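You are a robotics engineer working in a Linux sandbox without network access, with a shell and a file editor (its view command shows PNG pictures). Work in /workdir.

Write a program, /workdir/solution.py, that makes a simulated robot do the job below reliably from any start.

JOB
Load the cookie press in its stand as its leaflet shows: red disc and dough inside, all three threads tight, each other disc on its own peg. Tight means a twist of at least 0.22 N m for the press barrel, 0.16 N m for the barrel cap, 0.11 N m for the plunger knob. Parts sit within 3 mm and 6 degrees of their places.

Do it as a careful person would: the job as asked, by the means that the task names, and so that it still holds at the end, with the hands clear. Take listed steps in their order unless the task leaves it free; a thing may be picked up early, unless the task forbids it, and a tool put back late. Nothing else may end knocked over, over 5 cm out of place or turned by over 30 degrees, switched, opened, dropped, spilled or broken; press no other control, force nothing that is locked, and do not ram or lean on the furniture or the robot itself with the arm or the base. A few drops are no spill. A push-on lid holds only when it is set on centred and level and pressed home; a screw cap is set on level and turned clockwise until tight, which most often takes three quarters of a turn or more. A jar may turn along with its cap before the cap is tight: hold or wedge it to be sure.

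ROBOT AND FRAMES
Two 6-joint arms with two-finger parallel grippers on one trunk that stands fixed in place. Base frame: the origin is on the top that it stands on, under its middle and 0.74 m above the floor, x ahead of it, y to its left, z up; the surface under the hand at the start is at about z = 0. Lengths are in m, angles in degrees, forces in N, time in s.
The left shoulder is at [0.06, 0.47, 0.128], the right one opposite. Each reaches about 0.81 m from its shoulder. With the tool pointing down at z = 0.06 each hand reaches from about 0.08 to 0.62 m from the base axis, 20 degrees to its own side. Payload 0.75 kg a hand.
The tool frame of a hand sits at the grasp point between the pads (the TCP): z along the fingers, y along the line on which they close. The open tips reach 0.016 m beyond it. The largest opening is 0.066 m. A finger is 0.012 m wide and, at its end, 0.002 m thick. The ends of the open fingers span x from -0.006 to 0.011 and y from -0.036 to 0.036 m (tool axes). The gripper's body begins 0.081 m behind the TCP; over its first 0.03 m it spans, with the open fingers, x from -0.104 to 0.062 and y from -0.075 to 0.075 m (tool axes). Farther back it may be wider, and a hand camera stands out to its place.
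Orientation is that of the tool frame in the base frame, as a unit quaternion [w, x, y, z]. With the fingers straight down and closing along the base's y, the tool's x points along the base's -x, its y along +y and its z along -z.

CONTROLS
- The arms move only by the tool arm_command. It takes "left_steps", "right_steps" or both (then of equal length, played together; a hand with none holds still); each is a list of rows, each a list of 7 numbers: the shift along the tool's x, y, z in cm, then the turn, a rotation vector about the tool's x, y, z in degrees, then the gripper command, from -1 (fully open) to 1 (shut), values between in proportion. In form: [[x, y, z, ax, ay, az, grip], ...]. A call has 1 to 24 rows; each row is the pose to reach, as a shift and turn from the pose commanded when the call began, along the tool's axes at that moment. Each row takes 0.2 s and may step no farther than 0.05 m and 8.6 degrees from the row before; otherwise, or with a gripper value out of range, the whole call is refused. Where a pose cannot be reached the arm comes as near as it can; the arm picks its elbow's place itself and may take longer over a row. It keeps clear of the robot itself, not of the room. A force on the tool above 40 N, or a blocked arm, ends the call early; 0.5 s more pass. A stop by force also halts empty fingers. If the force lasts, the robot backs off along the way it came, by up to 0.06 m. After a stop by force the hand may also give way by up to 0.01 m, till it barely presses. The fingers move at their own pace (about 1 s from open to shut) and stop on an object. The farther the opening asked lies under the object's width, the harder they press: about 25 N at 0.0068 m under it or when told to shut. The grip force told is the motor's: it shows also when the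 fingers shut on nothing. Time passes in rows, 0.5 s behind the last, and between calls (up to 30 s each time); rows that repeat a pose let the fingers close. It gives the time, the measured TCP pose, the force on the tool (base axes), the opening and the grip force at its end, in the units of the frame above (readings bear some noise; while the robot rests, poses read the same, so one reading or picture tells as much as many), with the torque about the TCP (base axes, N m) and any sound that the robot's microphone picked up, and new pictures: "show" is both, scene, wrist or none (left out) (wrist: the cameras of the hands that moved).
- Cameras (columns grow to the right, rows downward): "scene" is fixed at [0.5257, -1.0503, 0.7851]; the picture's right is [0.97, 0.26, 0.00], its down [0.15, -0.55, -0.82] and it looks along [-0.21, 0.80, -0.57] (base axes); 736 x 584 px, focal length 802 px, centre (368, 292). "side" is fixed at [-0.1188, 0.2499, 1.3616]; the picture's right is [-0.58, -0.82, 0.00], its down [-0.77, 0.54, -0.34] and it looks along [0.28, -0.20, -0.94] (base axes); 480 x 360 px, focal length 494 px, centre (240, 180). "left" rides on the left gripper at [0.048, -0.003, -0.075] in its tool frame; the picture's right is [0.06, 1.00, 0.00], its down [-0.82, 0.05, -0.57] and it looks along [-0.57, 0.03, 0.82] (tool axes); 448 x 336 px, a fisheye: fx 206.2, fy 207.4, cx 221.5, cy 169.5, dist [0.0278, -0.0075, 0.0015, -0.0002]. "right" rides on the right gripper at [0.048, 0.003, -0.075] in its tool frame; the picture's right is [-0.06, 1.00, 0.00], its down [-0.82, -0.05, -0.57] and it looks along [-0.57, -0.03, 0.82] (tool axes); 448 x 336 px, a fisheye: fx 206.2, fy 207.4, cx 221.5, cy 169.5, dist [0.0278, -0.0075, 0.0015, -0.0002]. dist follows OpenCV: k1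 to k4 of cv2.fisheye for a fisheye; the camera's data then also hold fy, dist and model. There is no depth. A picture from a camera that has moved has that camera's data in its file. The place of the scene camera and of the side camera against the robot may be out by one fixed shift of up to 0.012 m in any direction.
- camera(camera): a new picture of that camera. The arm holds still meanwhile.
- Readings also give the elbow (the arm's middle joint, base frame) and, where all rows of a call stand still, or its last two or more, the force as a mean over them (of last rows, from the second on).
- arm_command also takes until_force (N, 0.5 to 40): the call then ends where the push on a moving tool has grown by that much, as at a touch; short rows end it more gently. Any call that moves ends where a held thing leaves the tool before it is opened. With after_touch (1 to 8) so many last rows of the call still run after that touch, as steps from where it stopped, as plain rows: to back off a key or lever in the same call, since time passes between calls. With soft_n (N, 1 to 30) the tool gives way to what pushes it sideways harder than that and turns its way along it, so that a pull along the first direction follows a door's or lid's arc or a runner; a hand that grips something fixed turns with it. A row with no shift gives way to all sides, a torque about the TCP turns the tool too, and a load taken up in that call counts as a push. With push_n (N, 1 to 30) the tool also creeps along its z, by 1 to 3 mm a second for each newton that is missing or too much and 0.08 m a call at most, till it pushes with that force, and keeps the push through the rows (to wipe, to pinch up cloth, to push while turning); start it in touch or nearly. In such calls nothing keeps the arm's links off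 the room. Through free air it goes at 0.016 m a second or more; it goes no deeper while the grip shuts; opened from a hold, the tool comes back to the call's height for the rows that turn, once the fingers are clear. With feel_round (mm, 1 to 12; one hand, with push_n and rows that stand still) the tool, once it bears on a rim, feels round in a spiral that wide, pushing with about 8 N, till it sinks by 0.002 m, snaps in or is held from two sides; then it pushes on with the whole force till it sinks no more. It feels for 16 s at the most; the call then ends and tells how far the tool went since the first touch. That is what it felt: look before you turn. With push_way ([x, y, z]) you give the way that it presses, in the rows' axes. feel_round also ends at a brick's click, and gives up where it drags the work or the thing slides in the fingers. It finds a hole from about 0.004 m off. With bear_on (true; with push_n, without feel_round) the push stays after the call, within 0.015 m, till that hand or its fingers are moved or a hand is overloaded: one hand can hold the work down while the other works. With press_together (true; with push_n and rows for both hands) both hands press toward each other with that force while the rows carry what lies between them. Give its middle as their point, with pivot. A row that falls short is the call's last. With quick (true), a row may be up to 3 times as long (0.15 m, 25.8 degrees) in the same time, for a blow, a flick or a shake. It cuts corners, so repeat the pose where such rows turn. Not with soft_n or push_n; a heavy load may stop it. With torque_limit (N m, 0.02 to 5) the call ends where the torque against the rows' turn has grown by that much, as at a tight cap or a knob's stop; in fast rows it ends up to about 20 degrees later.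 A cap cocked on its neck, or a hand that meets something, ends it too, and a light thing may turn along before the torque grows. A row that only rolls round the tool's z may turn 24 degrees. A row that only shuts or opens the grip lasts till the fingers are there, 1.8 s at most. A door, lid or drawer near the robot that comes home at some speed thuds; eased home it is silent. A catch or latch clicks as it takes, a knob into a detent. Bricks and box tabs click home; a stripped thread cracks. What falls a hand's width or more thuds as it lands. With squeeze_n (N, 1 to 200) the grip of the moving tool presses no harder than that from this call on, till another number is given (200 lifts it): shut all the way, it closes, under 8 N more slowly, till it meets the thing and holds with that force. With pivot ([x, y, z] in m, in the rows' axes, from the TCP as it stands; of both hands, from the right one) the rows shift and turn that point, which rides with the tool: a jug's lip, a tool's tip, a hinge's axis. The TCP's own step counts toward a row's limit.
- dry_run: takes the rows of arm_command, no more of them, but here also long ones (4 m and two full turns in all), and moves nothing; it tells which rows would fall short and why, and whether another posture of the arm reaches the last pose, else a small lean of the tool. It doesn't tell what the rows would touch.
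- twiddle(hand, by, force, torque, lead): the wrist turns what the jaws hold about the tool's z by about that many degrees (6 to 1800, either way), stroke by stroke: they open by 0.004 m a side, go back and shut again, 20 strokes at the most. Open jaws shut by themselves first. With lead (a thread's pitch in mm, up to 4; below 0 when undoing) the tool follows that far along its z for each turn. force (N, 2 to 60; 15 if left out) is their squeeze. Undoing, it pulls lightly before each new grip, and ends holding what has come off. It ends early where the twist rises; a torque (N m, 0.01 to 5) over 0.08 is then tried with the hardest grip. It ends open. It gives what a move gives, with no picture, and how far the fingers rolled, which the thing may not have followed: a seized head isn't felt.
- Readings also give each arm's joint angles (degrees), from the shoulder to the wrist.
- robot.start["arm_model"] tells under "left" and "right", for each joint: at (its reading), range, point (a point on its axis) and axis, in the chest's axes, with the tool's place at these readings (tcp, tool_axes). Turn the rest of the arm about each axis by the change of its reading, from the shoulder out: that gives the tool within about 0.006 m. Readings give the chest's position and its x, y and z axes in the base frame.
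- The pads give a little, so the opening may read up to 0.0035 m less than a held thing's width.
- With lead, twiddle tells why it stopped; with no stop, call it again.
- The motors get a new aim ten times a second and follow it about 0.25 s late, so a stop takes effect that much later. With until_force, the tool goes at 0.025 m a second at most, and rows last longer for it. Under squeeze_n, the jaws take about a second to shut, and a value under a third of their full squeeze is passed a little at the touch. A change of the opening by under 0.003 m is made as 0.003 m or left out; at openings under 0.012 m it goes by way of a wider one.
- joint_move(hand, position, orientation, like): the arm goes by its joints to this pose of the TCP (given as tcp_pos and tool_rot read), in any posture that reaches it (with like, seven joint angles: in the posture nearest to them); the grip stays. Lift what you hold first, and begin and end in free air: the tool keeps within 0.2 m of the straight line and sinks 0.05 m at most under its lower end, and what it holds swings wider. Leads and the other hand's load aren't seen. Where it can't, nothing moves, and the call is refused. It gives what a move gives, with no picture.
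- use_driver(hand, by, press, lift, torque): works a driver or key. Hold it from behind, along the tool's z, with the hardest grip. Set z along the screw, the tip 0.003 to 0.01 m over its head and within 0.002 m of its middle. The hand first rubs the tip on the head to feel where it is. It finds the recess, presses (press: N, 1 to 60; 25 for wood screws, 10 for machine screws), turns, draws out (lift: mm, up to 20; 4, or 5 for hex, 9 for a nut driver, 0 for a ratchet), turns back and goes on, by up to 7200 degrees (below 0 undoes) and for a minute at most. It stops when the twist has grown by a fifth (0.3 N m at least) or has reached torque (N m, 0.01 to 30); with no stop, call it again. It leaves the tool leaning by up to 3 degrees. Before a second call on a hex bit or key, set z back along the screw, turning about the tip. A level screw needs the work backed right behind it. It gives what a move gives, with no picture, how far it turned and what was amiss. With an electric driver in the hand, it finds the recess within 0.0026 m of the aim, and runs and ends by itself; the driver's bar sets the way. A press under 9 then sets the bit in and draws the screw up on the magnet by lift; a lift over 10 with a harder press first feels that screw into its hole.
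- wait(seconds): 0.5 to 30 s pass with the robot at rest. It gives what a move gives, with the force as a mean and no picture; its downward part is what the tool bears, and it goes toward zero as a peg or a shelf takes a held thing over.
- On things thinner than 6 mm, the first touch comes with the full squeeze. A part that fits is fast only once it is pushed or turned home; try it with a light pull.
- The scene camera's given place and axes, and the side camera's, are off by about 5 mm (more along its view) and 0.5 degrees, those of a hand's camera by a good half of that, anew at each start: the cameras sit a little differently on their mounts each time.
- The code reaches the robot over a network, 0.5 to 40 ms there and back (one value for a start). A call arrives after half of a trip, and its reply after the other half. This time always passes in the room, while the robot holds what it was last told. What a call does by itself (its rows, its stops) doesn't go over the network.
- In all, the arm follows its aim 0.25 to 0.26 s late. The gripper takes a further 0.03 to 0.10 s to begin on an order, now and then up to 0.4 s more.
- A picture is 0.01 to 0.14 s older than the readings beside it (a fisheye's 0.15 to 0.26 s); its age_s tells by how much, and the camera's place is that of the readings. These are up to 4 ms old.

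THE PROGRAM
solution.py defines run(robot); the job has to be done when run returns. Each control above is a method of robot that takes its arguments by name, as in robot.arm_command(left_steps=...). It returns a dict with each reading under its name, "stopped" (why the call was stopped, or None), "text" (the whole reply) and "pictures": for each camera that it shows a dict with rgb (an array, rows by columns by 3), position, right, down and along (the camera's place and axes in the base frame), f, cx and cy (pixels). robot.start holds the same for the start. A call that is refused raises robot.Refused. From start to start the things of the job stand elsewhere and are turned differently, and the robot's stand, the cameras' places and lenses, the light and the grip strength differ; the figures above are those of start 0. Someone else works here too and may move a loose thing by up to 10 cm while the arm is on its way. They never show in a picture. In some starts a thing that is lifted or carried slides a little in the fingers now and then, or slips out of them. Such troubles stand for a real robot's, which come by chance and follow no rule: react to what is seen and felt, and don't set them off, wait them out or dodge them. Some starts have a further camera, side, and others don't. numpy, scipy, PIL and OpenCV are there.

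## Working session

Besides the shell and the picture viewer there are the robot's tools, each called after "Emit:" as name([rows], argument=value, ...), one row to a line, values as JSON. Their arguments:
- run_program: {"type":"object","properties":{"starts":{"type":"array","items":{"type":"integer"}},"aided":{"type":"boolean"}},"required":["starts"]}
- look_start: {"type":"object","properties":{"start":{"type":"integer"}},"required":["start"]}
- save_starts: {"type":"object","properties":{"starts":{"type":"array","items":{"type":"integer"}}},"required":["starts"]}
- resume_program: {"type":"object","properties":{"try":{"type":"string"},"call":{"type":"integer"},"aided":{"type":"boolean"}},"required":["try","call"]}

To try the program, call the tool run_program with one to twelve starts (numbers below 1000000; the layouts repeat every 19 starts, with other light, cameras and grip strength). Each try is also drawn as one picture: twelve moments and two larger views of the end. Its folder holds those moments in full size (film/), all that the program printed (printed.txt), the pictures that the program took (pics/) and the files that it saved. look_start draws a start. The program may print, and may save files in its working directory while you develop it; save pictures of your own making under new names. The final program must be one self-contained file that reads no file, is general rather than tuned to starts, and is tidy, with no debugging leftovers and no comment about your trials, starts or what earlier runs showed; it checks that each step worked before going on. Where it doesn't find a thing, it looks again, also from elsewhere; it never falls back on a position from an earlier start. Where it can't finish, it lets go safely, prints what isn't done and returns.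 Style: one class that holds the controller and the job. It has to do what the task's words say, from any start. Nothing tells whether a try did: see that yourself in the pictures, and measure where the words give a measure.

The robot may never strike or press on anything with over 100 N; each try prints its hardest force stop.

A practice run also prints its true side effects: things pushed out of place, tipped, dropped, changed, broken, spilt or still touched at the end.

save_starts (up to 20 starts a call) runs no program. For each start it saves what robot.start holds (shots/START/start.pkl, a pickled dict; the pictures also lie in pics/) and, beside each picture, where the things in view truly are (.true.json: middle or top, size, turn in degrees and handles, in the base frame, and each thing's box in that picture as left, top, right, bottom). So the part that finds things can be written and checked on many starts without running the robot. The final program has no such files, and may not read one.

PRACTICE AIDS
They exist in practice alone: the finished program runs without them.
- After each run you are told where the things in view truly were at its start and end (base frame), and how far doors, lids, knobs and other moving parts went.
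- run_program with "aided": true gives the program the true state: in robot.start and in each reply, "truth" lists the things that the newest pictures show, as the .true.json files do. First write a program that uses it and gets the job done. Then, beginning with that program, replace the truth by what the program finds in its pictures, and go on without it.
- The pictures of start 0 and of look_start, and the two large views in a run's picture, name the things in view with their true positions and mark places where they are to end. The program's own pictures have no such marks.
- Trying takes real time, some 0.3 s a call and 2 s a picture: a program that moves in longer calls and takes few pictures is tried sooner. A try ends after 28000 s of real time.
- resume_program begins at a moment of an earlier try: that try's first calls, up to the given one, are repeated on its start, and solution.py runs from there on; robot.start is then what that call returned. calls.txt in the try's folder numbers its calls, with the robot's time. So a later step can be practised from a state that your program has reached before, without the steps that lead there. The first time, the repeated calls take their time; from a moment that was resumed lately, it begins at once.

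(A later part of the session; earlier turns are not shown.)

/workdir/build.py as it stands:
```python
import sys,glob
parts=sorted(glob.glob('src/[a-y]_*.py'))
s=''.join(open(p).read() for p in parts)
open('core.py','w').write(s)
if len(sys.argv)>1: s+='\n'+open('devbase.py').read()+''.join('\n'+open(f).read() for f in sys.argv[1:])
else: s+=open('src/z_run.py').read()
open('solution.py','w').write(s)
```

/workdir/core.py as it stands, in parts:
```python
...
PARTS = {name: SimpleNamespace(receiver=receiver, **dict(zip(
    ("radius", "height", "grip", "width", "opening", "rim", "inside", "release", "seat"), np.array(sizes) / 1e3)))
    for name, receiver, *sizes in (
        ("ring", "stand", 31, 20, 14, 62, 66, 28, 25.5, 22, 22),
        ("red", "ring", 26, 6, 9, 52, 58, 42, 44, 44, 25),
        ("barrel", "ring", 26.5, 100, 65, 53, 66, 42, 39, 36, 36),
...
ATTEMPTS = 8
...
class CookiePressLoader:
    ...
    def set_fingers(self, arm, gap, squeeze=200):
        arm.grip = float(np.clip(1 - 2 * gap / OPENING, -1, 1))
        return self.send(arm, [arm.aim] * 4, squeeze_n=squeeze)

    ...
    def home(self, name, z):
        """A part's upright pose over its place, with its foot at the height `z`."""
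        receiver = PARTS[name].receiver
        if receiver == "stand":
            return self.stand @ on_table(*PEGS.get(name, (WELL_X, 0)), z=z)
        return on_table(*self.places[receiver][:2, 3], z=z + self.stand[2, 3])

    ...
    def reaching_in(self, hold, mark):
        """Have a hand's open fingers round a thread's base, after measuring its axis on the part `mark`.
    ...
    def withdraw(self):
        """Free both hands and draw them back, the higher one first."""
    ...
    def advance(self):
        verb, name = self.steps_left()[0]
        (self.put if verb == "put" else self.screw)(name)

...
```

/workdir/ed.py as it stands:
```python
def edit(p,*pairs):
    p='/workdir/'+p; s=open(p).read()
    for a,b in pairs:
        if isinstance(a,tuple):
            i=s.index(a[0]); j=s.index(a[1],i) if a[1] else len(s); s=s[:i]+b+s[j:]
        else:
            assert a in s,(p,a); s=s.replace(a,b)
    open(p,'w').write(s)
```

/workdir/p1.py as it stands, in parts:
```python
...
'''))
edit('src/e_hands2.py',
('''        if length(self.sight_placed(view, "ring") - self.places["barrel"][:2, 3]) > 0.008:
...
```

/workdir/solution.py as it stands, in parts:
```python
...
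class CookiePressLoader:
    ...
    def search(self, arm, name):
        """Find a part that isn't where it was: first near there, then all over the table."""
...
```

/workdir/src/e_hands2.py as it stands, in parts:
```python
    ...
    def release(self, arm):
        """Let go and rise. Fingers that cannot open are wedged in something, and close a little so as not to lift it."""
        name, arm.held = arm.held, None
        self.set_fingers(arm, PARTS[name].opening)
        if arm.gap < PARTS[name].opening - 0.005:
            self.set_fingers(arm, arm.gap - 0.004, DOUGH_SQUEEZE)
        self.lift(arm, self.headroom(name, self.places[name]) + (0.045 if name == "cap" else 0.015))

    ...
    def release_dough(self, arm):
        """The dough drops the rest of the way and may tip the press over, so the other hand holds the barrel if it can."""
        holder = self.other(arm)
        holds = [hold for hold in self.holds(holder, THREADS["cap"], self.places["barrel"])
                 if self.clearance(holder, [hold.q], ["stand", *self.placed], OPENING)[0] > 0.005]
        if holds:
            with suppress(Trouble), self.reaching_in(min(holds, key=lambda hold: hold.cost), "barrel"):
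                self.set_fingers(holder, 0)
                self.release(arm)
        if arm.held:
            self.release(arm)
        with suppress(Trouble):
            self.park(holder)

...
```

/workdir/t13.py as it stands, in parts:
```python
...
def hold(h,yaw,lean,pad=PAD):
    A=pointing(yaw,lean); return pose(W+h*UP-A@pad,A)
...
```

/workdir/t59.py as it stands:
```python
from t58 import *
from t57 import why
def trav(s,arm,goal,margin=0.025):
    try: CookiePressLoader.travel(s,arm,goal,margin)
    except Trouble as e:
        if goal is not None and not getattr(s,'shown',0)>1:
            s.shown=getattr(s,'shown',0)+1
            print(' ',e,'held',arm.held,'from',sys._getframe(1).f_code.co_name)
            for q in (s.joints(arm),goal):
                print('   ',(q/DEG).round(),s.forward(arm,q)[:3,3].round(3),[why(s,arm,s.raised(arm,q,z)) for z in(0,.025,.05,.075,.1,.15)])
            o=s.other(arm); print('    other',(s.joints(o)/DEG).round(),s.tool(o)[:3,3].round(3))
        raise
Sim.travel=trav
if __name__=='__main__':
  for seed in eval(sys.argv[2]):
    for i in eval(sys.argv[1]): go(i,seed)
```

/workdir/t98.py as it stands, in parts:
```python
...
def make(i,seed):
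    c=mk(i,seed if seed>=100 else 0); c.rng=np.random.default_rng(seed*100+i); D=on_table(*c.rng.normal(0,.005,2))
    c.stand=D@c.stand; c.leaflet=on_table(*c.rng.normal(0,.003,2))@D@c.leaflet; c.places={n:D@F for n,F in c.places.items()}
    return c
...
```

```bash
cd /workdir && cat > t100.py <<'E'
# rehearsal up to the dough only
from t98 import *
import t58
def go2(i,seed):
    c=t58.make(i,seed)
    for a in c.arms: a.calibrated=True
    for n in ('ring','red','barrel'):
        c.places[n]=c.home(n,.031 if n=='barrel' else PARTS[n].seat); c.placed.append(n)
    c.tight.append('barrel'); c.withdraw()
    print(i,seed,c.home('ring',0)[:2,3].round(2),flush=True)
    try: c.advance()
    except Trouble as e: print('   TROUBLE',e)
for seed in eval(sys.argv[2]):
    for i in eval(sys.argv[1]): go2(i,seed)
E
python3 build.py && time python3 t100.py "[10,13]" "range(1,7)"
```

```text
10 1 [ 0.17 -0.01]
  the right arm has no clear way held None from reaching_in
    [ 76. -25. 134.   0.  25.  -0.] [ 0.14 -0.13  0.18] ['29(room7,sph14)', '28(room7,sph27)', '22(room7,sph23)', '14(room7,sph21)', '7(room7,sph19)', '29(room7,sph19)']
    [  44.   27.  105.   73.   79. -130.] [ 0.22 -0.06  0.1 ] ['12(room18,sph13)', '20(room18,sph13)', '18(room7,sph14)', '19(room7,sph14)', '6(room7,sph19)', '-14(room7,sph22)']
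    other [-77.  28.  63.  -0.  88.  -2.] [ 0.17 -0.01  0.16]
   NO STEADYING 11
13 1 [ 0.18 -0.05]
10 2 [ 0.17 -0.01]
  the right arm has no clear way held None from reaching_in
    [ 77. -26. 135.  -0.  25.  -0.] [ 0.14 -0.13  0.18] ['28(room7,sph14)', '30(room7,sph27)', '24(room7,sph23)', '16(room7,sph21)', '8(room7,sph19)', '29(room7,sph19)']
    [  45.   39.   88.   70.   96. -130.] [ 0.23 -0.04  0.1 ] ['12(room18,sph12)', '33(room18,sph12)', '35(room7,sph19)', '20(room7,sph19)', '12(room7,sph19)', '-9(room7,sph19)']
    other [-78.  27.  65.   0.  86.  -3.] [ 0.16 -0.01  0.16]
   NO STEADYING 11
13 2 [ 0.18 -0.06]
10 3 [ 0.17 -0.01]
  the right arm has no clear way held None from reaching_in
    [ 76. -33. 136.   0.  32.  -0.] [ 0.14 -0.16  0.2 ] ['44(room7,sph22)', '35(room7,sph20)', '25(room7,sph18)', '23(room7,sph18)', '32(room7,sph18)', '67(room7,sph18)']
    [  44.   40.   86.   70.   96. -129.] [ 0.23 -0.04  0.1 ] ['12(room18,sph12)', '33(room18,sph12)', '38(room7,sph19)', '28(room7,sph18)', '16(room7,sph19)', '6(room7,sph18)']
    other [-79.  32.  57.   4.  95.  41.] [ 0.17 -0.01  0.16]
   NO STEADYING 3
13 3 [ 0.17 -0.05]
10 4 [ 0.17 -0.01]
  the right arm has no clear way held None from reaching_in
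    [ 77. -33. 136.   0.  32.  -0.] [ 0.13 -0.16  0.2 ] ['52(room7,sph27)', '45(room7,sph21)', '37(room7,sph19)', '33(room7,sph19)', '39(room7,sph19)', '68(room7,sph19)']
    [  44.   40.   86.   70.   96. -129.] [ 0.23 -0.04  0.1 ] ['12(room18,sph12)', '33(room18,sph12)', '33(room7,sph19)', '17(room7,sph19)', '10(room7,sph19)', '-16(room7,sph19)']
    other [-77.  32.  57.  -0.  94.  -2.] [ 0.17 -0.01  0.16]
   NO STEADYING 5
13 4 [ 0.18 -0.06]
10 5 [ 0.17 -0.01]
  the right arm has no clear way held None from reaching_in
    [ 76. -26. 135.  -0.  26.   0.] [ 0.14 -0.13  0.18] ['30(room7,sph14)', '29(room7,sph27)', '23(room7,sph23)', '15(room7,sph19)', '8(room7,sph19)', '31(room7,sph19)']
    [  43.   26.  106.   73.   79. -131.] [ 0.22 -0.06  0.1 ] ['12(room18,sph13)', '20(room18,sph13)', '17(room7,sph14)', '18(room7,sph19)', '5(room7,sph19)', '-16(room7,sph22)']
    other [-77.  29.  62.   0.  88.  -2.] [ 0.17 -0.02  0.16]
   NO STEADYING 13
13 5 [ 0.17 -0.06]
10 6 [ 0.18 -0.  ]
  the right arm has no clear way held None from reaching_in
    [ 75. -23. 133.   0.  25.  -0.] [ 0.15 -0.12  0.18] ['30(room7,sph14)', '30(room7,sph27)', '24(room7,sph23)', '16(room7,sph21)', '9(room7,sph19)', '30(room7,sph19)']
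    [  43.   27.  104.   73.   79. -130.] [ 0.23 -0.05  0.1 ] ['12(room18,sph13)', '20(room18,sph13)', '17(room7,sph14)', '19(room7,sph14)', '6(room7,sph19)', '-15(room7,sph22)']
    other [-76.  26.  66.   0.  86.  -1.] [ 0.18 -0.01  0.16]
13 6 [ 0.18 -0.06]
real	0m12.167s
user	0m11.267s
sys	0m0.274s
```

```bash
cd /workdir && cp -r src src_bak_094 && python3 - <<'E'
from ed import edit
edit('src/e_hands2.py',
('''        if holds:
            with suppress(Trouble), self.reaching_in(min(holds, key=lambda hold: hold.cost), "barrel"):
                self.set_fingers(holder, 0)
                self.release(arm)
        if arm.held:
            self.release(arm)
''','''        for hold in sorted(holds, key=lambda each: each.cost)[:ATTEMPTS]:
            with suppress(Trouble), self.reaching_in(hold, "barrel"):
                self.set_fingers(holder, 0)
                self.release(arm)
            if not arm.held:
                break
        else:
            self.release(arm)
'''))
E
python3 build.py && time python3 t100.py "[10]" "range(1,9)" | grep -vE "^    (\[|other)"
```

```text
10 1 [ 0.17 -0.01]
  the right arm has no clear way held None from reaching_in
  the right arm has no clear way held None from reaching_in
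10 2 [ 0.17 -0.01]
  the right arm has no clear way held None from reaching_in
  the right arm has no clear way held None from reaching_in
10 3 [ 0.17 -0.01]
  the right arm has no clear way held None from reaching_in
  the right arm has no clear way held None from reaching_in
   NO STEADYING 3
10 4 [ 0.17 -0.01]
  the right arm has no clear way held None from reaching_in
  the right arm has no clear way held None from reaching_in
10 5 [ 0.17 -0.01]
  the right arm has no clear way held None from reaching_in
  the right arm has no clear way held None from reaching_in
10 6 [ 0.18 -0.  ]
  the right arm has no clear way held None from reaching_in
  the right arm has no clear way held None from reaching_in
10 7 [ 0.17 -0.01]
  the right arm has no clear way held None from reaching_in
  the right arm has no clear way held None from reaching_in
10 8 [ 0.17 -0.01]
  the right arm has no clear way held None from reaching_in
real	0m18.134s
user	0m16.797s
sys	0m0.724s
```

```bash
cd /workdir && python3 build.py && awk 'length>130' solution.py | wc -l && wc -l solution.py && python3 - <<'E'
import ast,re,collections
s=open('solution.py').read(); t=ast.parse(s)
words=collections.Counter(re.findall(r'\w+',s))
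defs=[n.name for n in ast.walk(t) if isinstance(n,(ast.FunctionDef,ast.ClassDef))]+[x.id for n in t.body if isinstance(n,ast.Assign) for tg in n.targets for x in ast.walk(tg) if isinstance(x,ast.Name)]
print('unused',[d for d in defs if words[d]<2])
print([l for l in s.split('\n') if re.search(r'truth|open\(|pickle|debug|trial|TODO',l)])
E
(timeout 500 python3 t98.py "range(0,19,2)" "[5]" > /tmp/r1.txt &  timeout 500 python3 t98.py "range(1,19,2)" "[5]" > /tmp/r2.txt; wait); cat /tmp/r1.txt /tmp/r2.txt | grep -vE "^    (\[|other)"; cp solution.py solution_095.py; cp -r src src_bak_095
```

```text
0
2113 solution.py
unused ['__init__']
[]
0 5 well [ 0.28 -0.09] 6s
2 5 well [0.31 0.06] 7s
4 5 well [0.31 0.1 ] 6s
6 5 well [ 0.27 -0.08] 7s
8 5 well [ 0.47 -0.12] 5s
  the right arm has no clear way held None from reaching_in
  the right arm has no clear way held None from reaching_in
10 5 well [ 0.18 -0.01] 8s
12 5 well [ 0.32 -0.11] 5s
14 5 well [ 0.16 -0.  ] 8s
16 5 well [ 0.15 -0.11] 7s
18 5 well [0.27 0.11] 7s
1 5 well [ 0.35 -0.04] 5s
3 5 well [0.31 0.04] 7s
5 5 well [0.32 0.01] 6s
7 5 well [0.43 0.04] 6s
9 5 well [ 0.31 -0.  ] 6s
11 5 well [0.28 0.04] 7s
13 5 well [ 0.17 -0.05] 7s
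15 5 well [ 0.2  -0.01] 7s
17 5 well [0.31 0.05] 6s
```

Emit:
run_program(starts=[145,146,147,148,149,150,151,152,159,160,161,162])

```text
start 145: the program ran to its end; ended at 1406 s after 1003 calls; force stops 0; side effects: none; picture: runs/095_start145/film.png
truly, at the start (base frame, m): press stand middle [0.254, -0.075, 0.028], turned 151.0 degrees; nose ring middle [0.207, 0.136, 0.01], turned 82.0 degrees; blue disc middle [0.193, -0.282, 0.016], turned -92.0 degrees; red disc middle [0.267, -0.284, 0.016], turned -92.0 degrees; green disc middle [0.341, -0.286, 0.016], turned -92.0 degrees; yellow disc middle [0.414, -0.289, 0.016], turned -92.0 degrees; chilled dough log middle [0.331, 0.341, 0.034], turned -61.0 degrees; press plunger middle [0.469, -0.084, 0.045], turned 41.0 degrees; press barrel middle [0.433, 0.136, 0.026], turned -3.0 degrees; barrel cap middle [0.295, 0.17, 0.009], turned 104.0 degrees; plunger knob middle [0.459, 0.299, 0.016], turned 31.0 degrees; ribbed drainer middle [0.304, -0.285, 0.007], turned -92.0 degrees; white saucer middle [0.331, 0.341, 0.007], turned -61.0 degrees; press leaflet middle [0.634, 0.02, 0.133], turned -90.0 degrees; cake pillar middle [0.357, -0.53, 0.05], turned -90.0 degrees
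truly, at the end (base frame, m): press stand middle [0.255, -0.08, 0.028], turned 149.0 degrees; nose ring middle [0.313, -0.116, 0.032], turned 60.0 degrees; blue disc middle [0.228, -0.101, 0.041], turned 12.0 degrees; red disc middle [0.314, -0.117, 0.028], turned -73.0 degrees; green disc middle [0.26, -0.047, 0.041], turned -32.0 degrees; yellow disc middle [0.19, -0.042, 0.041], turned -4.0 degrees; chilled dough log middle [0.313, -0.118, 0.061], turned -103.0 degrees; press plunger middle [0.312, -0.116, 0.136], turned -150.0 degrees; press barrel middle [0.313, -0.116, 0.081], turned -85.0 degrees; barrel cap middle [0.313, -0.116, 0.128], turned -98.0 degrees; plunger knob middle [0.312, -0.116, 0.185], turned -7.0 degrees; sugar bee middle [0.253, -0.53, 0.038], turned 0.0 degrees; sugar bee middle [0.305, -0.53, 0.038], turned 0.0 degrees; cake pillar middle [0.357, -0.53, 0.05], turned -90.0 degrees; sugar bee middle [0.253, -0.585, 0.038], turned 0.0 degrees; sugar bee middle [0.305, -0.585, 0.038], turned 0.0 degrees
The cookie press is loaded.

start 146: the program ran to its end; ended at 1362 s after 1001 calls; force stops 0; side effects: none; picture: runs/095_start146/film.png
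truly, at the start (base frame, m): press stand middle [0.241, -0.046, 0.028], turned 9.0 degrees; nose ring middle [0.406, 0.095, 0.01], turned -21.0 degrees; blue disc middle [0.234, -0.275, 0.016], turned -67.0 degrees; red disc middle [0.302, -0.247, 0.016], turned -67.0 degrees; green disc middle [0.371, -0.219, 0.016], turned -67.0 degrees; yellow disc middle [0.439, -0.19, 0.016], turned -67.0 degrees; chilled dough log middle [0.289, 0.189, 0.034], turned -88.0 degrees; press plunger middle [0.448, -0.029, 0.045], turned -17.0 degrees; press barrel middle [0.459, 0.343, 0.026], turned 53.0 degrees; barrel cap middle [0.261, 0.293, 0.009], turned 171.0 degrees; plunger knob middle [0.269, 0.085, 0.016], turned 110.0 degrees; white saucer middle [0.289, 0.189, 0.007], turned -88.0 degrees; ribbed drainer middle [0.336, -0.233, 0.007], turned -67.0 degrees; press leaflet middle [0.626, 0.059, 0.133], turned -91.0 degrees; sugar bee middle [0.305, -0.53, 0.038], turned 0.0 degrees; cake pillar middle [0.357, -0.53, 0.05], turned -90.0 degrees
truly, at the end (base frame, m): press stand middle [0.243, -0.05, 0.028], turned 10.0 degrees; nose ring middle [0.176, -0.062, 0.032], turned -60.0 degrees; blue disc middle [0.249, -0.017, 0.041], turned -42.0 degrees; red disc middle [0.176, -0.063, 0.028], turned -43.0 degrees; green disc middle [0.26, -0.079, 0.041], turned -152.0 degrees; yellow disc middle [0.318, -0.036, 0.041], turned -57.0 degrees; chilled dough log middle [0.175, -0.063, 0.061], turned -128.0 degrees; press plunger middle [0.175, -0.062, 0.136], turned 166.0 degrees; press barrel middle [0.176, -0.062, 0.081], turned -80.0 degrees; barrel cap middle [0.176, -0.062, 0.128], turned -53.0 degrees; plunger knob middle [0.175, -0.062, 0.185], turned -107.0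 degrees; sugar bee middle [0.305, -0.53, 0.038], turned 0.0 degrees; sugar bee middle [0.253, -0.53, 0.038], turned 0.0 degrees; cake pillar middle [0.357, -0.53, 0.05], turned -90.0 degrees; sugar bee middle [0.305, -0.585, 0.038], turned 0.0 degrees; sugar bee middle [0.253, -0.585, 0.038], turned 0.0 degrees
The cookie press is loaded.

start 147: the program ran to its end; ended at 1528 s after 1133 calls; force stops 0; side effects: none; picture: runs/095_start147/film.png
truly, at the start (base frame, m): press stand middle [0.192, -0.065, 0.028], turned -65.0 degrees; nose ring middle [0.14, 0.145, 0.01], turned 114.0 degrees; blue disc middle [0.235, -0.277, 0.016], turned -88.0 degrees; red disc middle [0.309, -0.274, 0.016], turned -88.0 degrees; green disc middle [0.383, -0.271, 0.016], turned -88.0 degrees; yellow disc middle [0.457, -0.268, 0.016], turned -88.0 degrees; chilled dough log middle [0.314, 0.242, 0.034], turned -87.0 degrees; press plunger middle [0.437, 0.222, 0.045], turned -118.0 degrees; press barrel middle [0.388, 0.06, 0.026], turned 10.0 degrees; barrel cap middle [0.391, -0.033, 0.009], turned 92.0 degrees; plunger knob middle [0.465, -0.121, 0.016], turned -58.0 degrees; ribbed drainer middle [0.346, -0.272, 0.007], turned -88.0 degrees; press leaflet middle [0.612, 0.11, 0.133], turned -88.0 degrees; white saucer middle [0.314, 0.242, 0.007], turned -87.0 degrees; cake pillar middle [0.357, -0.53, 0.05], turned -90.0 degrees; sugar bee middle [0.305, -0.53, 0.038], turned 0.0 degrees
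truly, at the end (base frame, m): press stand middle [0.192, -0.065, 0.028], turned -64.0 degrees; nose ring middle [0.162, -0.004, 0.032], turned 94.0 degrees; blue disc middle [0.225, -0.061, 0.041], turned -122.0 degrees; red disc middle [0.162, -0.005, 0.028], turned -63.0 degrees; green disc middle [0.169, -0.089, 0.041], turned 118.0 degrees; yellow disc middle [0.224, -0.135, 0.041], turned -32.0 degrees; chilled dough log middle [0.164, -0.004, 0.061], turned -131.0 degrees; press plunger middle [0.161, -0.004, 0.136], turned -16.0 degrees; press barrel middle [0.162, -0.004, 0.081], turned -94.0 degrees; barrel cap middle [0.162, -0.004, 0.128], turned -80.0 degrees; plunger knob middle [0.161, -0.004, 0.185], turned 126.0 degrees; sugar bee middle [0.305, -0.53, 0.038], turned 0.0 degrees; sugar bee middle [0.253, -0.53, 0.038], turned 0.0 degrees; cake pillar middle [0.357, -0.53, 0.05], turned -90.0 degrees; sugar bee middle [0.305, -0.585, 0.038], turned 0.0 degrees; sugar bee middle [0.253, -0.585, 0.038], turned 0.0 degrees
Trying again: the barrel's thread did not catch, so its other end goes down.
The cookie press is loaded.

start 148: the program ran to its end; ended at 1522 s after 1099 calls; force stops 0; side effects: none; picture: runs/095_start148/film.png
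truly, at the start (base frame, m): press stand middle [0.206, -0.07, 0.028], turned -90.0 degrees; nose ring middle [0.335, -0.163, 0.01], turned -145.0 degrees; blue disc middle [0.02, -0.279, 0.016], turned -104.0 degrees; red disc middle [0.091, -0.297, 0.016], turned -104.0 degrees; green disc middle [0.163, -0.314, 0.016], turned -104.0 degrees; yellow disc middle [0.235, -0.332, 0.016], turned -104.0 degrees; chilled dough log middle [0.116, 0.228, 0.034], turned -88.0 degrees; press plunger middle [0.068, 0.101, 0.045], turned -39.0 degrees; press barrel middle [0.251, 0.124, 0.026], turned 123.0 degrees; barrel cap middle [0.388, 0.33, 0.009], turned 131.0 degrees; plunger knob middle [0.096, -0.068, 0.016], turned -101.0 degrees; cake pillar middle [0.257, -0.58, 0.05], turned -90.0 degrees; honeycomb plate middle [0.36, -0.635, 0.037], turned -90.0 degrees; cake pillar middle [0.257, -0.635, 0.05], turned -90.0 degrees; sugar bee middle [0.205, -0.58, 0.038], turned 0.0 degrees; press leaflet middle [0.534, -0.03, 0.133], turned -90.0 degrees
truly, at the end (base frame, m): press stand middle [0.208, -0.073, 0.028], turned -90.0 degrees; nose ring middle [0.208, -0.006, 0.032], turned -125.0 degrees; blue disc middle [0.241, -0.085, 0.041], turned 91.0 degrees; red disc middle [0.209, -0.006, 0.028], turned -172.0 degrees; green disc middle [0.175, -0.087, 0.041], turned 90.0 degrees; yellow disc middle [0.206, -0.148, 0.041], turned -59.0 degrees; chilled dough log middle [0.207, -0.007, 0.061], turned -97.0 degrees; press plunger middle [0.207, -0.006, 0.136], turned 146.0 degrees; press barrel middle [0.208, -0.006, 0.081], turned -96.0 degrees; barrel cap middle [0.208, -0.006, 0.128], turned -102.0 degrees; plunger knob middle [0.207, -0.006, 0.185],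 turned 7.0 degrees; cake pillar middle [0.257, -0.58, 0.05], turned -90.0 degrees; sugar bee middle [0.205, -0.58, 0.038], turned 0.0 degrees; sugar bee middle [0.153, -0.58, 0.038], turned 0.0 degrees; cake pillar middle [0.257, -0.635, 0.05], turned -90.0 degrees; ribbed drainer middle [0.127, -0.305, 0.007], turned -104.0 degrees
Trying again: the barrel's thread did not catch, so its other end goes down.
The cookie press is loaded.

start 149: the program ran to its end; ended at 1649 s after 1206 calls; force stops 0; side effects: none; picture: runs/095_start149/film.png
truly, at the start (base frame, m): press stand middle [0.21, -0.078, 0.028], turned 27.0 degrees; nose ring middle [0.162, 0.102, 0.01], turned 164.0 degrees; blue disc middle [0.124, -0.266, 0.016], turned -94.0 degrees; red disc middle [0.198, -0.271, 0.016], turned -94.0 degrees; green disc middle [0.272, -0.277, 0.016], turned -94.0 degrees; yellow disc middle [0.345, -0.282, 0.016], turned -94.0 degrees; chilled dough log middle [0.243, 0.25, 0.034], turned -110.0 degrees; press plunger middle [0.378, 0.404, 0.045], turned -1.0 degrees; press barrel middle [0.095, 0.29, 0.026], turned -85.0 degrees; barrel cap middle [0.391, 0.117, 0.009], turned 7.0 degrees; plunger knob middle [0.383, -0.092, 0.016], turned 169.0 degrees; ribbed drainer middle [0.235, -0.274, 0.007], turned -94.0 degrees; white saucer middle [0.243, 0.25, 0.007], turned -110.0 degrees; press leaflet middle [0.572, -0.017, 0.133], turned -91.0 degrees; cake pillar middle [0.307, -0.53, 0.05], turned -90.0 degrees; sugar bee middle [0.255, -0.53, 0.038], turned 0.0 degrees
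truly, at the end (base frame, m): press stand middle [0.209, -0.08, 0.028], turned 28.0 degrees; nose ring middle [0.148, -0.113, 0.032], turned 139.0 degrees; blue disc middle [0.204, -0.047, 0.041], turned -22.0 degrees; red disc middle [0.147, -0.112, 0.028], turned -63.0 degrees; green disc middle [0.235, -0.103, 0.041], turned -142.0 degrees; yellow disc middle [0.277, -0.045, 0.041], turned -38.0 degrees; chilled dough log middle [0.149, -0.114, 0.061], turned -133.0 degrees; press plunger middle [0.149, -0.113, 0.136], turned 108.0 degrees; press barrel middle [0.148, -0.113, 0.081], turned 22.0 degrees; barrel cap middle [0.148, -0.113, 0.128], turned -171.0 degrees; plunger knob middle [0.149, -0.113, 0.185], turned -38.0 degrees; cake pillar middle [0.307, -0.53, 0.05], turned -90.0 degrees; sugar bee middle [0.255, -0.53, 0.038], turned 0.0 degrees; sugar bee middle [0.203, -0.53, 0.038], turned 0.0 degrees; cake pillar middle [0.307, -0.585, 0.05], turned -90.0 degrees; sugar bee middle [0.255, -0.585, 0.038], turned 0.0 degrees
Trying again: the yellow part slipped from the fingers.
The cookie press is loaded.

start 150: the program ran to its end; ended at 1743 s after 1307 calls; force stops 0; side effects: none; picture: runs/095_start150/film.png
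truly, at the start (base frame, m): press stand middle [0.31, -0.02, 0.028], turned -90.0 degrees; nose ring middle [0.454, 0.093, 0.01], turned 52.0 degrees; blue disc middle [0.174, -0.288, 0.016], turned -81.0 degrees; red disc middle [0.247, -0.276, 0.016], turned -81.0 degrees; green disc middle [0.32, -0.265, 0.016], turned -81.0 degrees; yellow disc middle [0.393, -0.253, 0.016], turned -81.0 degrees; chilled dough log middle [0.303, 0.274, 0.034], turned -106.0 degrees; press plunger middle [0.449, -0.115, 0.045], turned 23.0 degrees; press barrel middle [0.171, 0.101, 0.026], turned 41.0 degrees; barrel cap middle [0.495, 0.309, 0.009], turned -143.0 degrees; plunger knob middle [0.133, -0.049, 0.016], turned 169.0 degrees; ribbed drainer middle [0.283, -0.271, 0.007], turned -81.0 degrees; white saucer middle [0.303, 0.274, 0.007], turned -106.0 degrees; press leaflet middle [0.623, -0.035, 0.133], turned -90.0 degrees; cake pillar middle [0.357, -0.53, 0.05], turned -90.0 degrees; sugar bee middle [0.305, -0.53, 0.038], turned 0.0 degrees
truly, at the end (base frame, m): press stand middle [0.312, -0.017, 0.028], turned -90.0 degrees; nose ring middle [0.313, 0.052, 0.032], turned 19.0 degrees; blue disc middle [0.344, -0.028, 0.041], turned -154.0 degrees; red disc middle [0.314, 0.053, 0.028], turned -85.0 degrees; green disc middle [0.28, -0.028, 0.041], turned 99.0 degrees; yellow disc middle [0.311, -0.093, 0.041], turned -51.0 degrees; chilled dough log middle [0.315, 0.053, 0.061], turned -149.0 degrees; press plunger middle [0.312, 0.053, 0.136], turned -175.0 degrees; press barrel middle [0.313, 0.052, 0.081], turned -75.0 degrees; barrel cap middle [0.313, 0.052, 0.128], turned -6.0 degrees; plunger knob middle [0.312, 0.053, 0.185], turned -29.0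 degrees; sugar bee middle [0.305, -0.53, 0.038], turned 0.0 degrees; sugar bee middle [0.253, -0.53, 0.038], turned 0.0 degrees; cake pillar middle [0.357, -0.53, 0.05], turned -90.0 degrees; sugar bee middle [0.305, -0.585, 0.038], turned 0.0 degrees; sugar bee middle [0.253, -0.585, 0.038], turned 0.0 degrees
The cookie press is loaded.

start 151: the program ran to its end; ended at 1593 s after 1172 calls; force stops 0; side effects: none; picture: runs/095_start151/film.png
truly, at the start (base frame, m): press stand middle [0.259, 0.034, 0.028], turned -93.0 degrees; nose ring middle [0.12, 0.03, 0.01], turned 37.0 degrees; blue disc middle [0.153, -0.216, 0.016], turned -87.0 degrees; red disc middle [0.226, -0.212, 0.016], turned -87.0 degrees; green disc middle [0.3, -0.209, 0.016], turned -87.0 degrees; yellow disc middle [0.374, -0.205, 0.016], turned -87.0 degrees; chilled dough log middle [0.207, 0.379, 0.034], turned -84.0 degrees; press plunger middle [0.373, 0.065, 0.045], turned 7.0 degrees; press barrel middle [0.045, 0.183, 0.026], turned 121.0 degrees; barrel cap middle [0.397, -0.047, 0.009], turned -37.0 degrees; plunger knob middle [0.083, -0.057, 0.016], turned 102.0 degrees; ribbed drainer middle [0.263, -0.21, 0.007], turned -87.0 degrees; press leaflet middle [0.584, 0.07, 0.133], turned -90.0 degrees; white saucer middle [0.207, 0.379, 0.007], turned -84.0 degrees; cake pillar middle [0.307, -0.48, 0.05], turned -90.0 degrees; sugar bee middle [0.255, -0.48, 0.038], turned 0.0 degrees
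truly, at the end (base frame, m): press stand middle [0.263, 0.037, 0.028], turned -94.0 degrees; nose ring middle [0.267, 0.106, 0.032], turned 83.0 degrees; blue disc middle [0.295, 0.024, 0.041], turned -151.0 degrees; red disc middle [0.267, 0.105, 0.028], turned -50.0 degrees; green disc middle [0.231, 0.027, 0.041], turned 89.0 degrees; yellow disc middle [0.258, -0.038, 0.041], turned -61.0 degrees; chilled dough log middle [0.269, 0.107, 0.061], turned -150.0 degrees; press plunger middle [0.267, 0.105, 0.136], turned 130.0 degrees; press barrel middle [0.267, 0.106, 0.081], turned -61.0 degrees; barrel cap middle [0.267, 0.106, 0.128], turned 135.0 degrees; plunger knob middle [0.267, 0.105, 0.185], turned -7.0 degrees; cake pillar middle [0.307, -0.48, 0.05], turned -90.0 degrees; sugar bee middle [0.255, -0.48, 0.038], turned 0.0 degrees; sugar bee middle [0.203, -0.48, 0.038], turned 0.0 degrees; cake pillar middle [0.307, -0.535, 0.05], turned -90.0 degrees; sugar bee middle [0.255, -0.535, 0.038], turned 0.0 degrees
Trying again: the barrel's thread did not catch, so its other end goes down.
The cookie press is loaded.

start 152: the program ran to its end; ended at 1462 s after 1068 calls; force stops 0; side effects: none; picture: runs/095_start152/film.png
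truly, at the start (base frame, m): press stand middle [0.207, -0.053, 0.028], turned 155.0 degrees; nose ring middle [0.43, 0.34, 0.01], turned -38.0 degrees; blue disc middle [0.233, -0.242, 0.016], turned -112.0 degrees; red disc middle [0.302, -0.269, 0.016], turned -112.0 degrees; green disc middle [0.371, -0.297, 0.016], turned -112.0 degrees; yellow disc middle [0.44, -0.324, 0.016], turned -112.0 degrees; chilled dough log middle [0.257, 0.248, 0.034], turned -75.0 degrees; press plunger middle [0.138, 0.115, 0.045], turned 68.0 degrees; press barrel middle [0.482, 0.205, 0.026], turned -3.0 degrees; barrel cap middle [0.26, 0.122, 0.009], turned 175.0 degrees; plunger knob middle [0.39, 0.127, 0.016], turned -73.0 degrees; ribbed drainer middle [0.337, -0.283, 0.007], turned -112.0 degrees; white saucer middle [0.257, 0.248, 0.007], turned -75.0 degrees; press leaflet middle [0.634, -0.03, 0.133], turned -90.0 degrees
truly, at the end (base frame, m): press stand middle [0.202, -0.059, 0.028], turned 153.0 degrees; nose ring middle [0.262, -0.09, 0.032], turned -105.0 degrees; blue disc middle [0.176, -0.083, 0.041], turned 26.0 degrees; red disc middle [0.262, -0.09, 0.028], turned -62.0 degrees; green disc middle [0.207, -0.025, 0.041], turned -19.0 degrees; yellow disc middle [0.134, -0.024, 0.041], turned 11.0 degrees; chilled dough log middle [0.263, -0.091, 0.061], turned 86.0 degrees; press plunger middle [0.261, -0.091, 0.136], turned -148.0 degrees; press barrel middle [0.262, -0.09, 0.081], turned -78.0 degrees; barrel cap middle [0.262, -0.09, 0.128], turned -27.0 degrees; plunger knob middle [0.261, -0.091, 0.185], turned 57.0 degrees; sugar bee middle [0.305, -0.58, 0.038], turned 0.0 degrees; sugar bee middle [0.253, -0.58, 0.038], turned 0.0 degrees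; cake pillar middle [0.357, -0.58, 0.05], turned -90.0 degrees; ribbed drainer middle [0.337, -0.283, 0.007], turned -112.0 degrees; sugar bee middle [0.305, -0.635, 0.038], turned 0.0 degrees
Trying again: the barrel's thread did not catch, so its other end goes down.
The cookie press is loaded.

start 159: the program ran to its end; ended at 1638 s after 1220 calls; force stops 0; side effects: none; picture: runs/095_start159/film.png
truly, at the start (base frame, m): press stand middle [0.373, 0.019, 0.028], turned -170.0 degrees; nose ring middle [0.271, 0.182, 0.01], turned -169.0 degrees; blue disc middle [0.236, -0.232, 0.016], turned -84.0 degrees; red disc middle [0.31, -0.224, 0.016], turned -84.0 degrees; green disc middle [0.383, -0.216, 0.016], turned -84.0 degrees; yellow disc middle [0.457, -0.207, 0.016], turned -84.0 degrees; chilled dough log middle [0.249, 0.329, 0.034], turned -88.0 degrees; press plunger middle [0.485, 0.272, 0.045], turned -108.0 degrees; press barrel middle [0.137, -0.009, 0.026], turned -109.0 degrees; barrel cap middle [0.457, 0.16, 0.009], turned 68.0 degrees; plunger knob middle [0.4, -0.107, 0.016], turned -96.0 degrees; ribbed drainer middle [0.347, -0.22, 0.007], turned -84.0 degrees; white saucer middle [0.249, 0.329, 0.007], turned -88.0 degrees; press leaflet middle [0.618, 0.012, 0.133], turned -89.0 degrees; cake pillar middle [0.357, -0.53, 0.05], turned -90.0 degrees; sugar bee middle [0.305, -0.53, 0.038], turned 0.0 degrees
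truly, at the end (base frame, m): press stand middle [0.383, 0.023, 0.028], turned -170.0 degrees; nose ring middle [0.45, 0.036, 0.032], turned -168.0 degrees; blue disc middle [0.376, -0.01, 0.041], turned 127.0 degrees; red disc middle [0.45, 0.035, 0.028], turned 135.0 degrees; green disc middle [0.365, 0.053, 0.041], turned -81.0 degrees; yellow disc middle [0.308, 0.008, 0.041], turned -72.0 degrees; chilled dough log middle [0.452, 0.036, 0.061], turned -85.0 degrees; press plunger middle [0.45, 0.037, 0.136], turned 22.0 degrees; press barrel middle [0.45, 0.036, 0.081], turned -39.0 degrees; barrel cap middle [0.45, 0.036, 0.128], turned -123.0 degrees; plunger knob middle [0.45, 0.037, 0.185], turned 52.0 degrees; sugar bee middle [0.253, -0.53, 0.038], turned 0.0 degrees; sugar bee middle [0.305, -0.53, 0.038], turned 0.0 degrees; cake pillar middle [0.357, -0.53, 0.05], turned -90.0 degrees; sugar bee middle [0.253, -0.585, 0.038], turned 0.0 degrees; sugar bee middle [0.305, -0.585, 0.038], turned 0.0 degrees
The cookie press is loaded.

start 160: the program ran to its end; ended at 1627 s after 1204 calls; force stops 0; side effects: none; picture: runs/095_start160/film.png
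truly, at the start (base frame, m): press stand middle [0.392, -0.106, 0.028], turned 175.0 degrees; nose ring middle [0.457, 0.223, 0.01], turned -145.0 degrees; blue disc middle [0.205, -0.253, 0.016], turned -87.0 degrees; red disc middle [0.279, -0.249, 0.016], turned -87.0 degrees; green disc middle [0.353, -0.245, 0.016], turned -87.0 degrees; yellow disc middle [0.427, -0.241, 0.016], turned -87.0 degrees; chilled dough log middle [0.282, 0.306, 0.034], turned -88.0 degrees; press plunger middle [0.341, 0.054, 0.045], turned -178.0 degrees; press barrel middle [0.207, 0.002, 0.026], turned 57.0 degrees; barrel cap middle [0.355, 0.133, 0.009], turned -100.0 degrees; plunger knob middle [0.132, 0.119, 0.016], turned -107.0 degrees; ribbed drainer middle [0.316, -0.247, 0.007], turned -87.0 degrees; white saucer middle [0.282, 0.306, 0.007], turned -88.0 degrees; cake pillar middle [0.357, -0.53, 0.05], turned -90.0 degrees; sugar bee middle [0.305, -0.53, 0.038], turned 0.0 degrees; press leaflet middle [0.634, 0.02, 0.133], turned -90.0 degrees
truly, at the end (base frame, m): press stand middle [0.392, -0.101, 0.028], turned 176.0 degrees; nose ring middle [0.46, -0.106, 0.032], turned 57.0 degrees; blue disc middle [0.378, -0.134, 0.041], turned 44.0 degrees; red disc middle [0.461, -0.106, 0.028], turned -88.0 degrees; green disc middle [0.383, -0.07, 0.041], turned -8.0 degrees; yellow disc middle [0.316, -0.094, 0.041], turned -92.0 degrees; chilled dough log middle [0.462, -0.104, 0.061], turned 39.0 degrees; press plunger middle [0.46, -0.106, 0.136], turned -42.0 degrees; press barrel middle [0.46, -0.106, 0.081], turned 33.0 degrees; barrel cap middle [0.46, -0.106, 0.128], turned 43.0 degrees; plunger knob middle [0.46, -0.106, 0.185], turned 5.0 degrees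; sugar bee middle [0.305, -0.53, 0.038], turned 0.0 degrees; sugar bee middle [0.253, -0.53, 0.038], turned 0.0 degrees; cake pillar middle [0.357, -0.53, 0.05], turned -90.0 degrees; sugar bee middle [0.305, -0.585, 0.038], turned 0.0 degrees; sugar bee middle [0.253, -0.585, 0.038], turned 0.0 degrees
The cookie press is loaded.

start 161: the program ran to its end; ended at 1669 s after 1246 calls; force stops 0; side effects: none; picture: runs/095_start161/film.png
truly, at the start (base frame, m): press stand middle [0.308, -0.083, 0.028], turned -95.0 degrees; nose ring middle [0.163, -0.12, 0.01], turned -177.0 degrees; blue disc middle [0.246, -0.367, 0.016], turned -79.0 degrees; red disc middle [0.319, -0.353, 0.016], turned -79.0 degrees; green disc middle [0.391, -0.338, 0.016], turned -79.0 degrees; yellow disc middle [0.464, -0.324, 0.016], turned -79.0 degrees; chilled dough log middle [0.394, 0.237, 0.034], turned -84.0 degrees; press plunger middle [0.496, 0.046, 0.045], turned -8.0 degrees; press barrel middle [0.126, 0.003, 0.026], turned 122.0 degrees; barrel cap middle [0.531, 0.239, 0.009], turned -85.0 degrees; plunger knob middle [0.44, -0.025, 0.016], turned -101.0 degrees; ribbed drainer middle [0.355, -0.345, 0.007], turned -79.0 degrees; white saucer middle [0.394, 0.237, 0.007], turned -84.0 degrees; press leaflet middle [0.634, -0.03, 0.133], turned -90.0 degrees; sugar bee middle [0.305, -0.58, 0.038], turned 0.0 degrees; cake pillar middle [0.357, -0.58, 0.05], turned -90.0 degrees
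truly, at the end (base frame, m): press stand middle [0.306, -0.079, 0.028], turned -95.0 degrees; nose ring middle [0.311, -0.01, 0.032], turned 151.0 degrees; blue disc middle [0.336, -0.092, 0.041], turned -143.0 degrees; red disc middle [0.309, -0.01, 0.028], turned -53.0 degrees; green disc middle [0.274, -0.087, 0.041], turned 111.0 degrees; yellow disc middle [0.298, -0.156, 0.041], turned -39.0 degrees; chilled dough log middle [0.309, -0.011, 0.061], turned -100.0 degrees; press plunger middle [0.31, -0.01, 0.136], turned 146.0 degrees; press barrel middle [0.311, -0.01, 0.081], turned -82.0 degrees; barrel cap middle [0.311, -0.01, 0.128], turned 47.0 degrees; plunger knob middle [0.31, -0.01, 0.185], turned 56.0 degrees; sugar bee middle [0.305, -0.58, 0.038], turned 0.0 degrees; sugar bee middle [0.253, -0.58, 0.038], turned 0.0 degrees; cake pillar middle [0.357, -0.58, 0.05], turned -90.0 degrees; ribbed drainer middle [0.355, -0.345, 0.007], turned -79.0 degrees; sugar bee middle [0.305, -0.635, 0.038], turned 0.0 degrees
Trying again: the barrel's thread did not catch, so its other end goes down.
Trying again: the stand does not keep its place.
The cookie press is loaded.

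start 162: the program ran to its end; ended at 1477 s after 1099 calls; force stops 0; side effects: none; picture: runs/095_start162/film.png
truly, at the start (base frame, m): press stand middle [0.167, -0.076, 0.028], turned -93.0 degrees; nose ring middle [0.15, 0.127, 0.01], turned 83.0 degrees; blue disc middle [0.115, -0.25, 0.016], turned -100.0 degrees; red disc middle [0.188, -0.263, 0.016], turned -100.0 degrees; green disc middle [0.26, -0.277, 0.016], turned -100.0 degrees; yellow disc middle [0.333, -0.29, 0.016], turned -100.0 degrees; chilled dough log middle [0.2, 0.245, 0.034], turned -106.0 degrees; press plunger middle [0.3, -0.167, 0.045], turned 164.0 degrees; press barrel middle [0.393, 0.235, 0.026], turned -15.0 degrees; barrel cap middle [0.361, -0.078, 0.009], turned -6.0 degrees; plunger knob middle [0.365, 0.133, 0.016], turned -128.0 degrees; ribbed drainer middle [0.224, -0.27, 0.007], turned -100.0 degrees; white saucer middle [0.2, 0.245, 0.007], turned -106.0 degrees; press leaflet middle [0.584, -0.03, 0.133], turned -90.0 degrees
truly, at the end (base frame, m): press stand middle [0.166, -0.082, 0.028], turned -93.0 degrees; nose ring middle [0.168, -0.014, 0.032], turned 72.0 degrees; blue disc middle [0.199, -0.095, 0.041], turned 92.0 degrees; red disc middle [0.168, -0.016, 0.028], turned -50.0 degrees; green disc middle [0.133, -0.092, 0.041], turned 83.0 degrees; yellow disc middle [0.163, -0.157, 0.041], turned -58.0 degrees; chilled dough log middle [0.167, -0.016, 0.061], turned -124.0 degrees; press plunger middle [0.167, -0.015, 0.136], turned -8.0 degrees; press barrel middle [0.168, -0.014, 0.081], turned -75.0 degrees; barrel cap middle [0.168, -0.014, 0.128], turned 161.0 degrees; plunger knob middle [0.167, -0.015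, 0.185], turned 49.0 degrees; cake pillar middle [0.307, -0.58, 0.05], turned -90.0 degrees; sugar bee middle [0.255, -0.58, 0.038], turned 0.0 degrees; sugar bee middle [0.203, -0.58, 0.038], turned 0.0 degrees; ribbed drainer middle [0.224, -0.27, 0.007], turned -100.0 degrees; cake pillar middle [0.307, -0.635, 0.05], turned -90.0 degrees
The cookie press is loaded.
```

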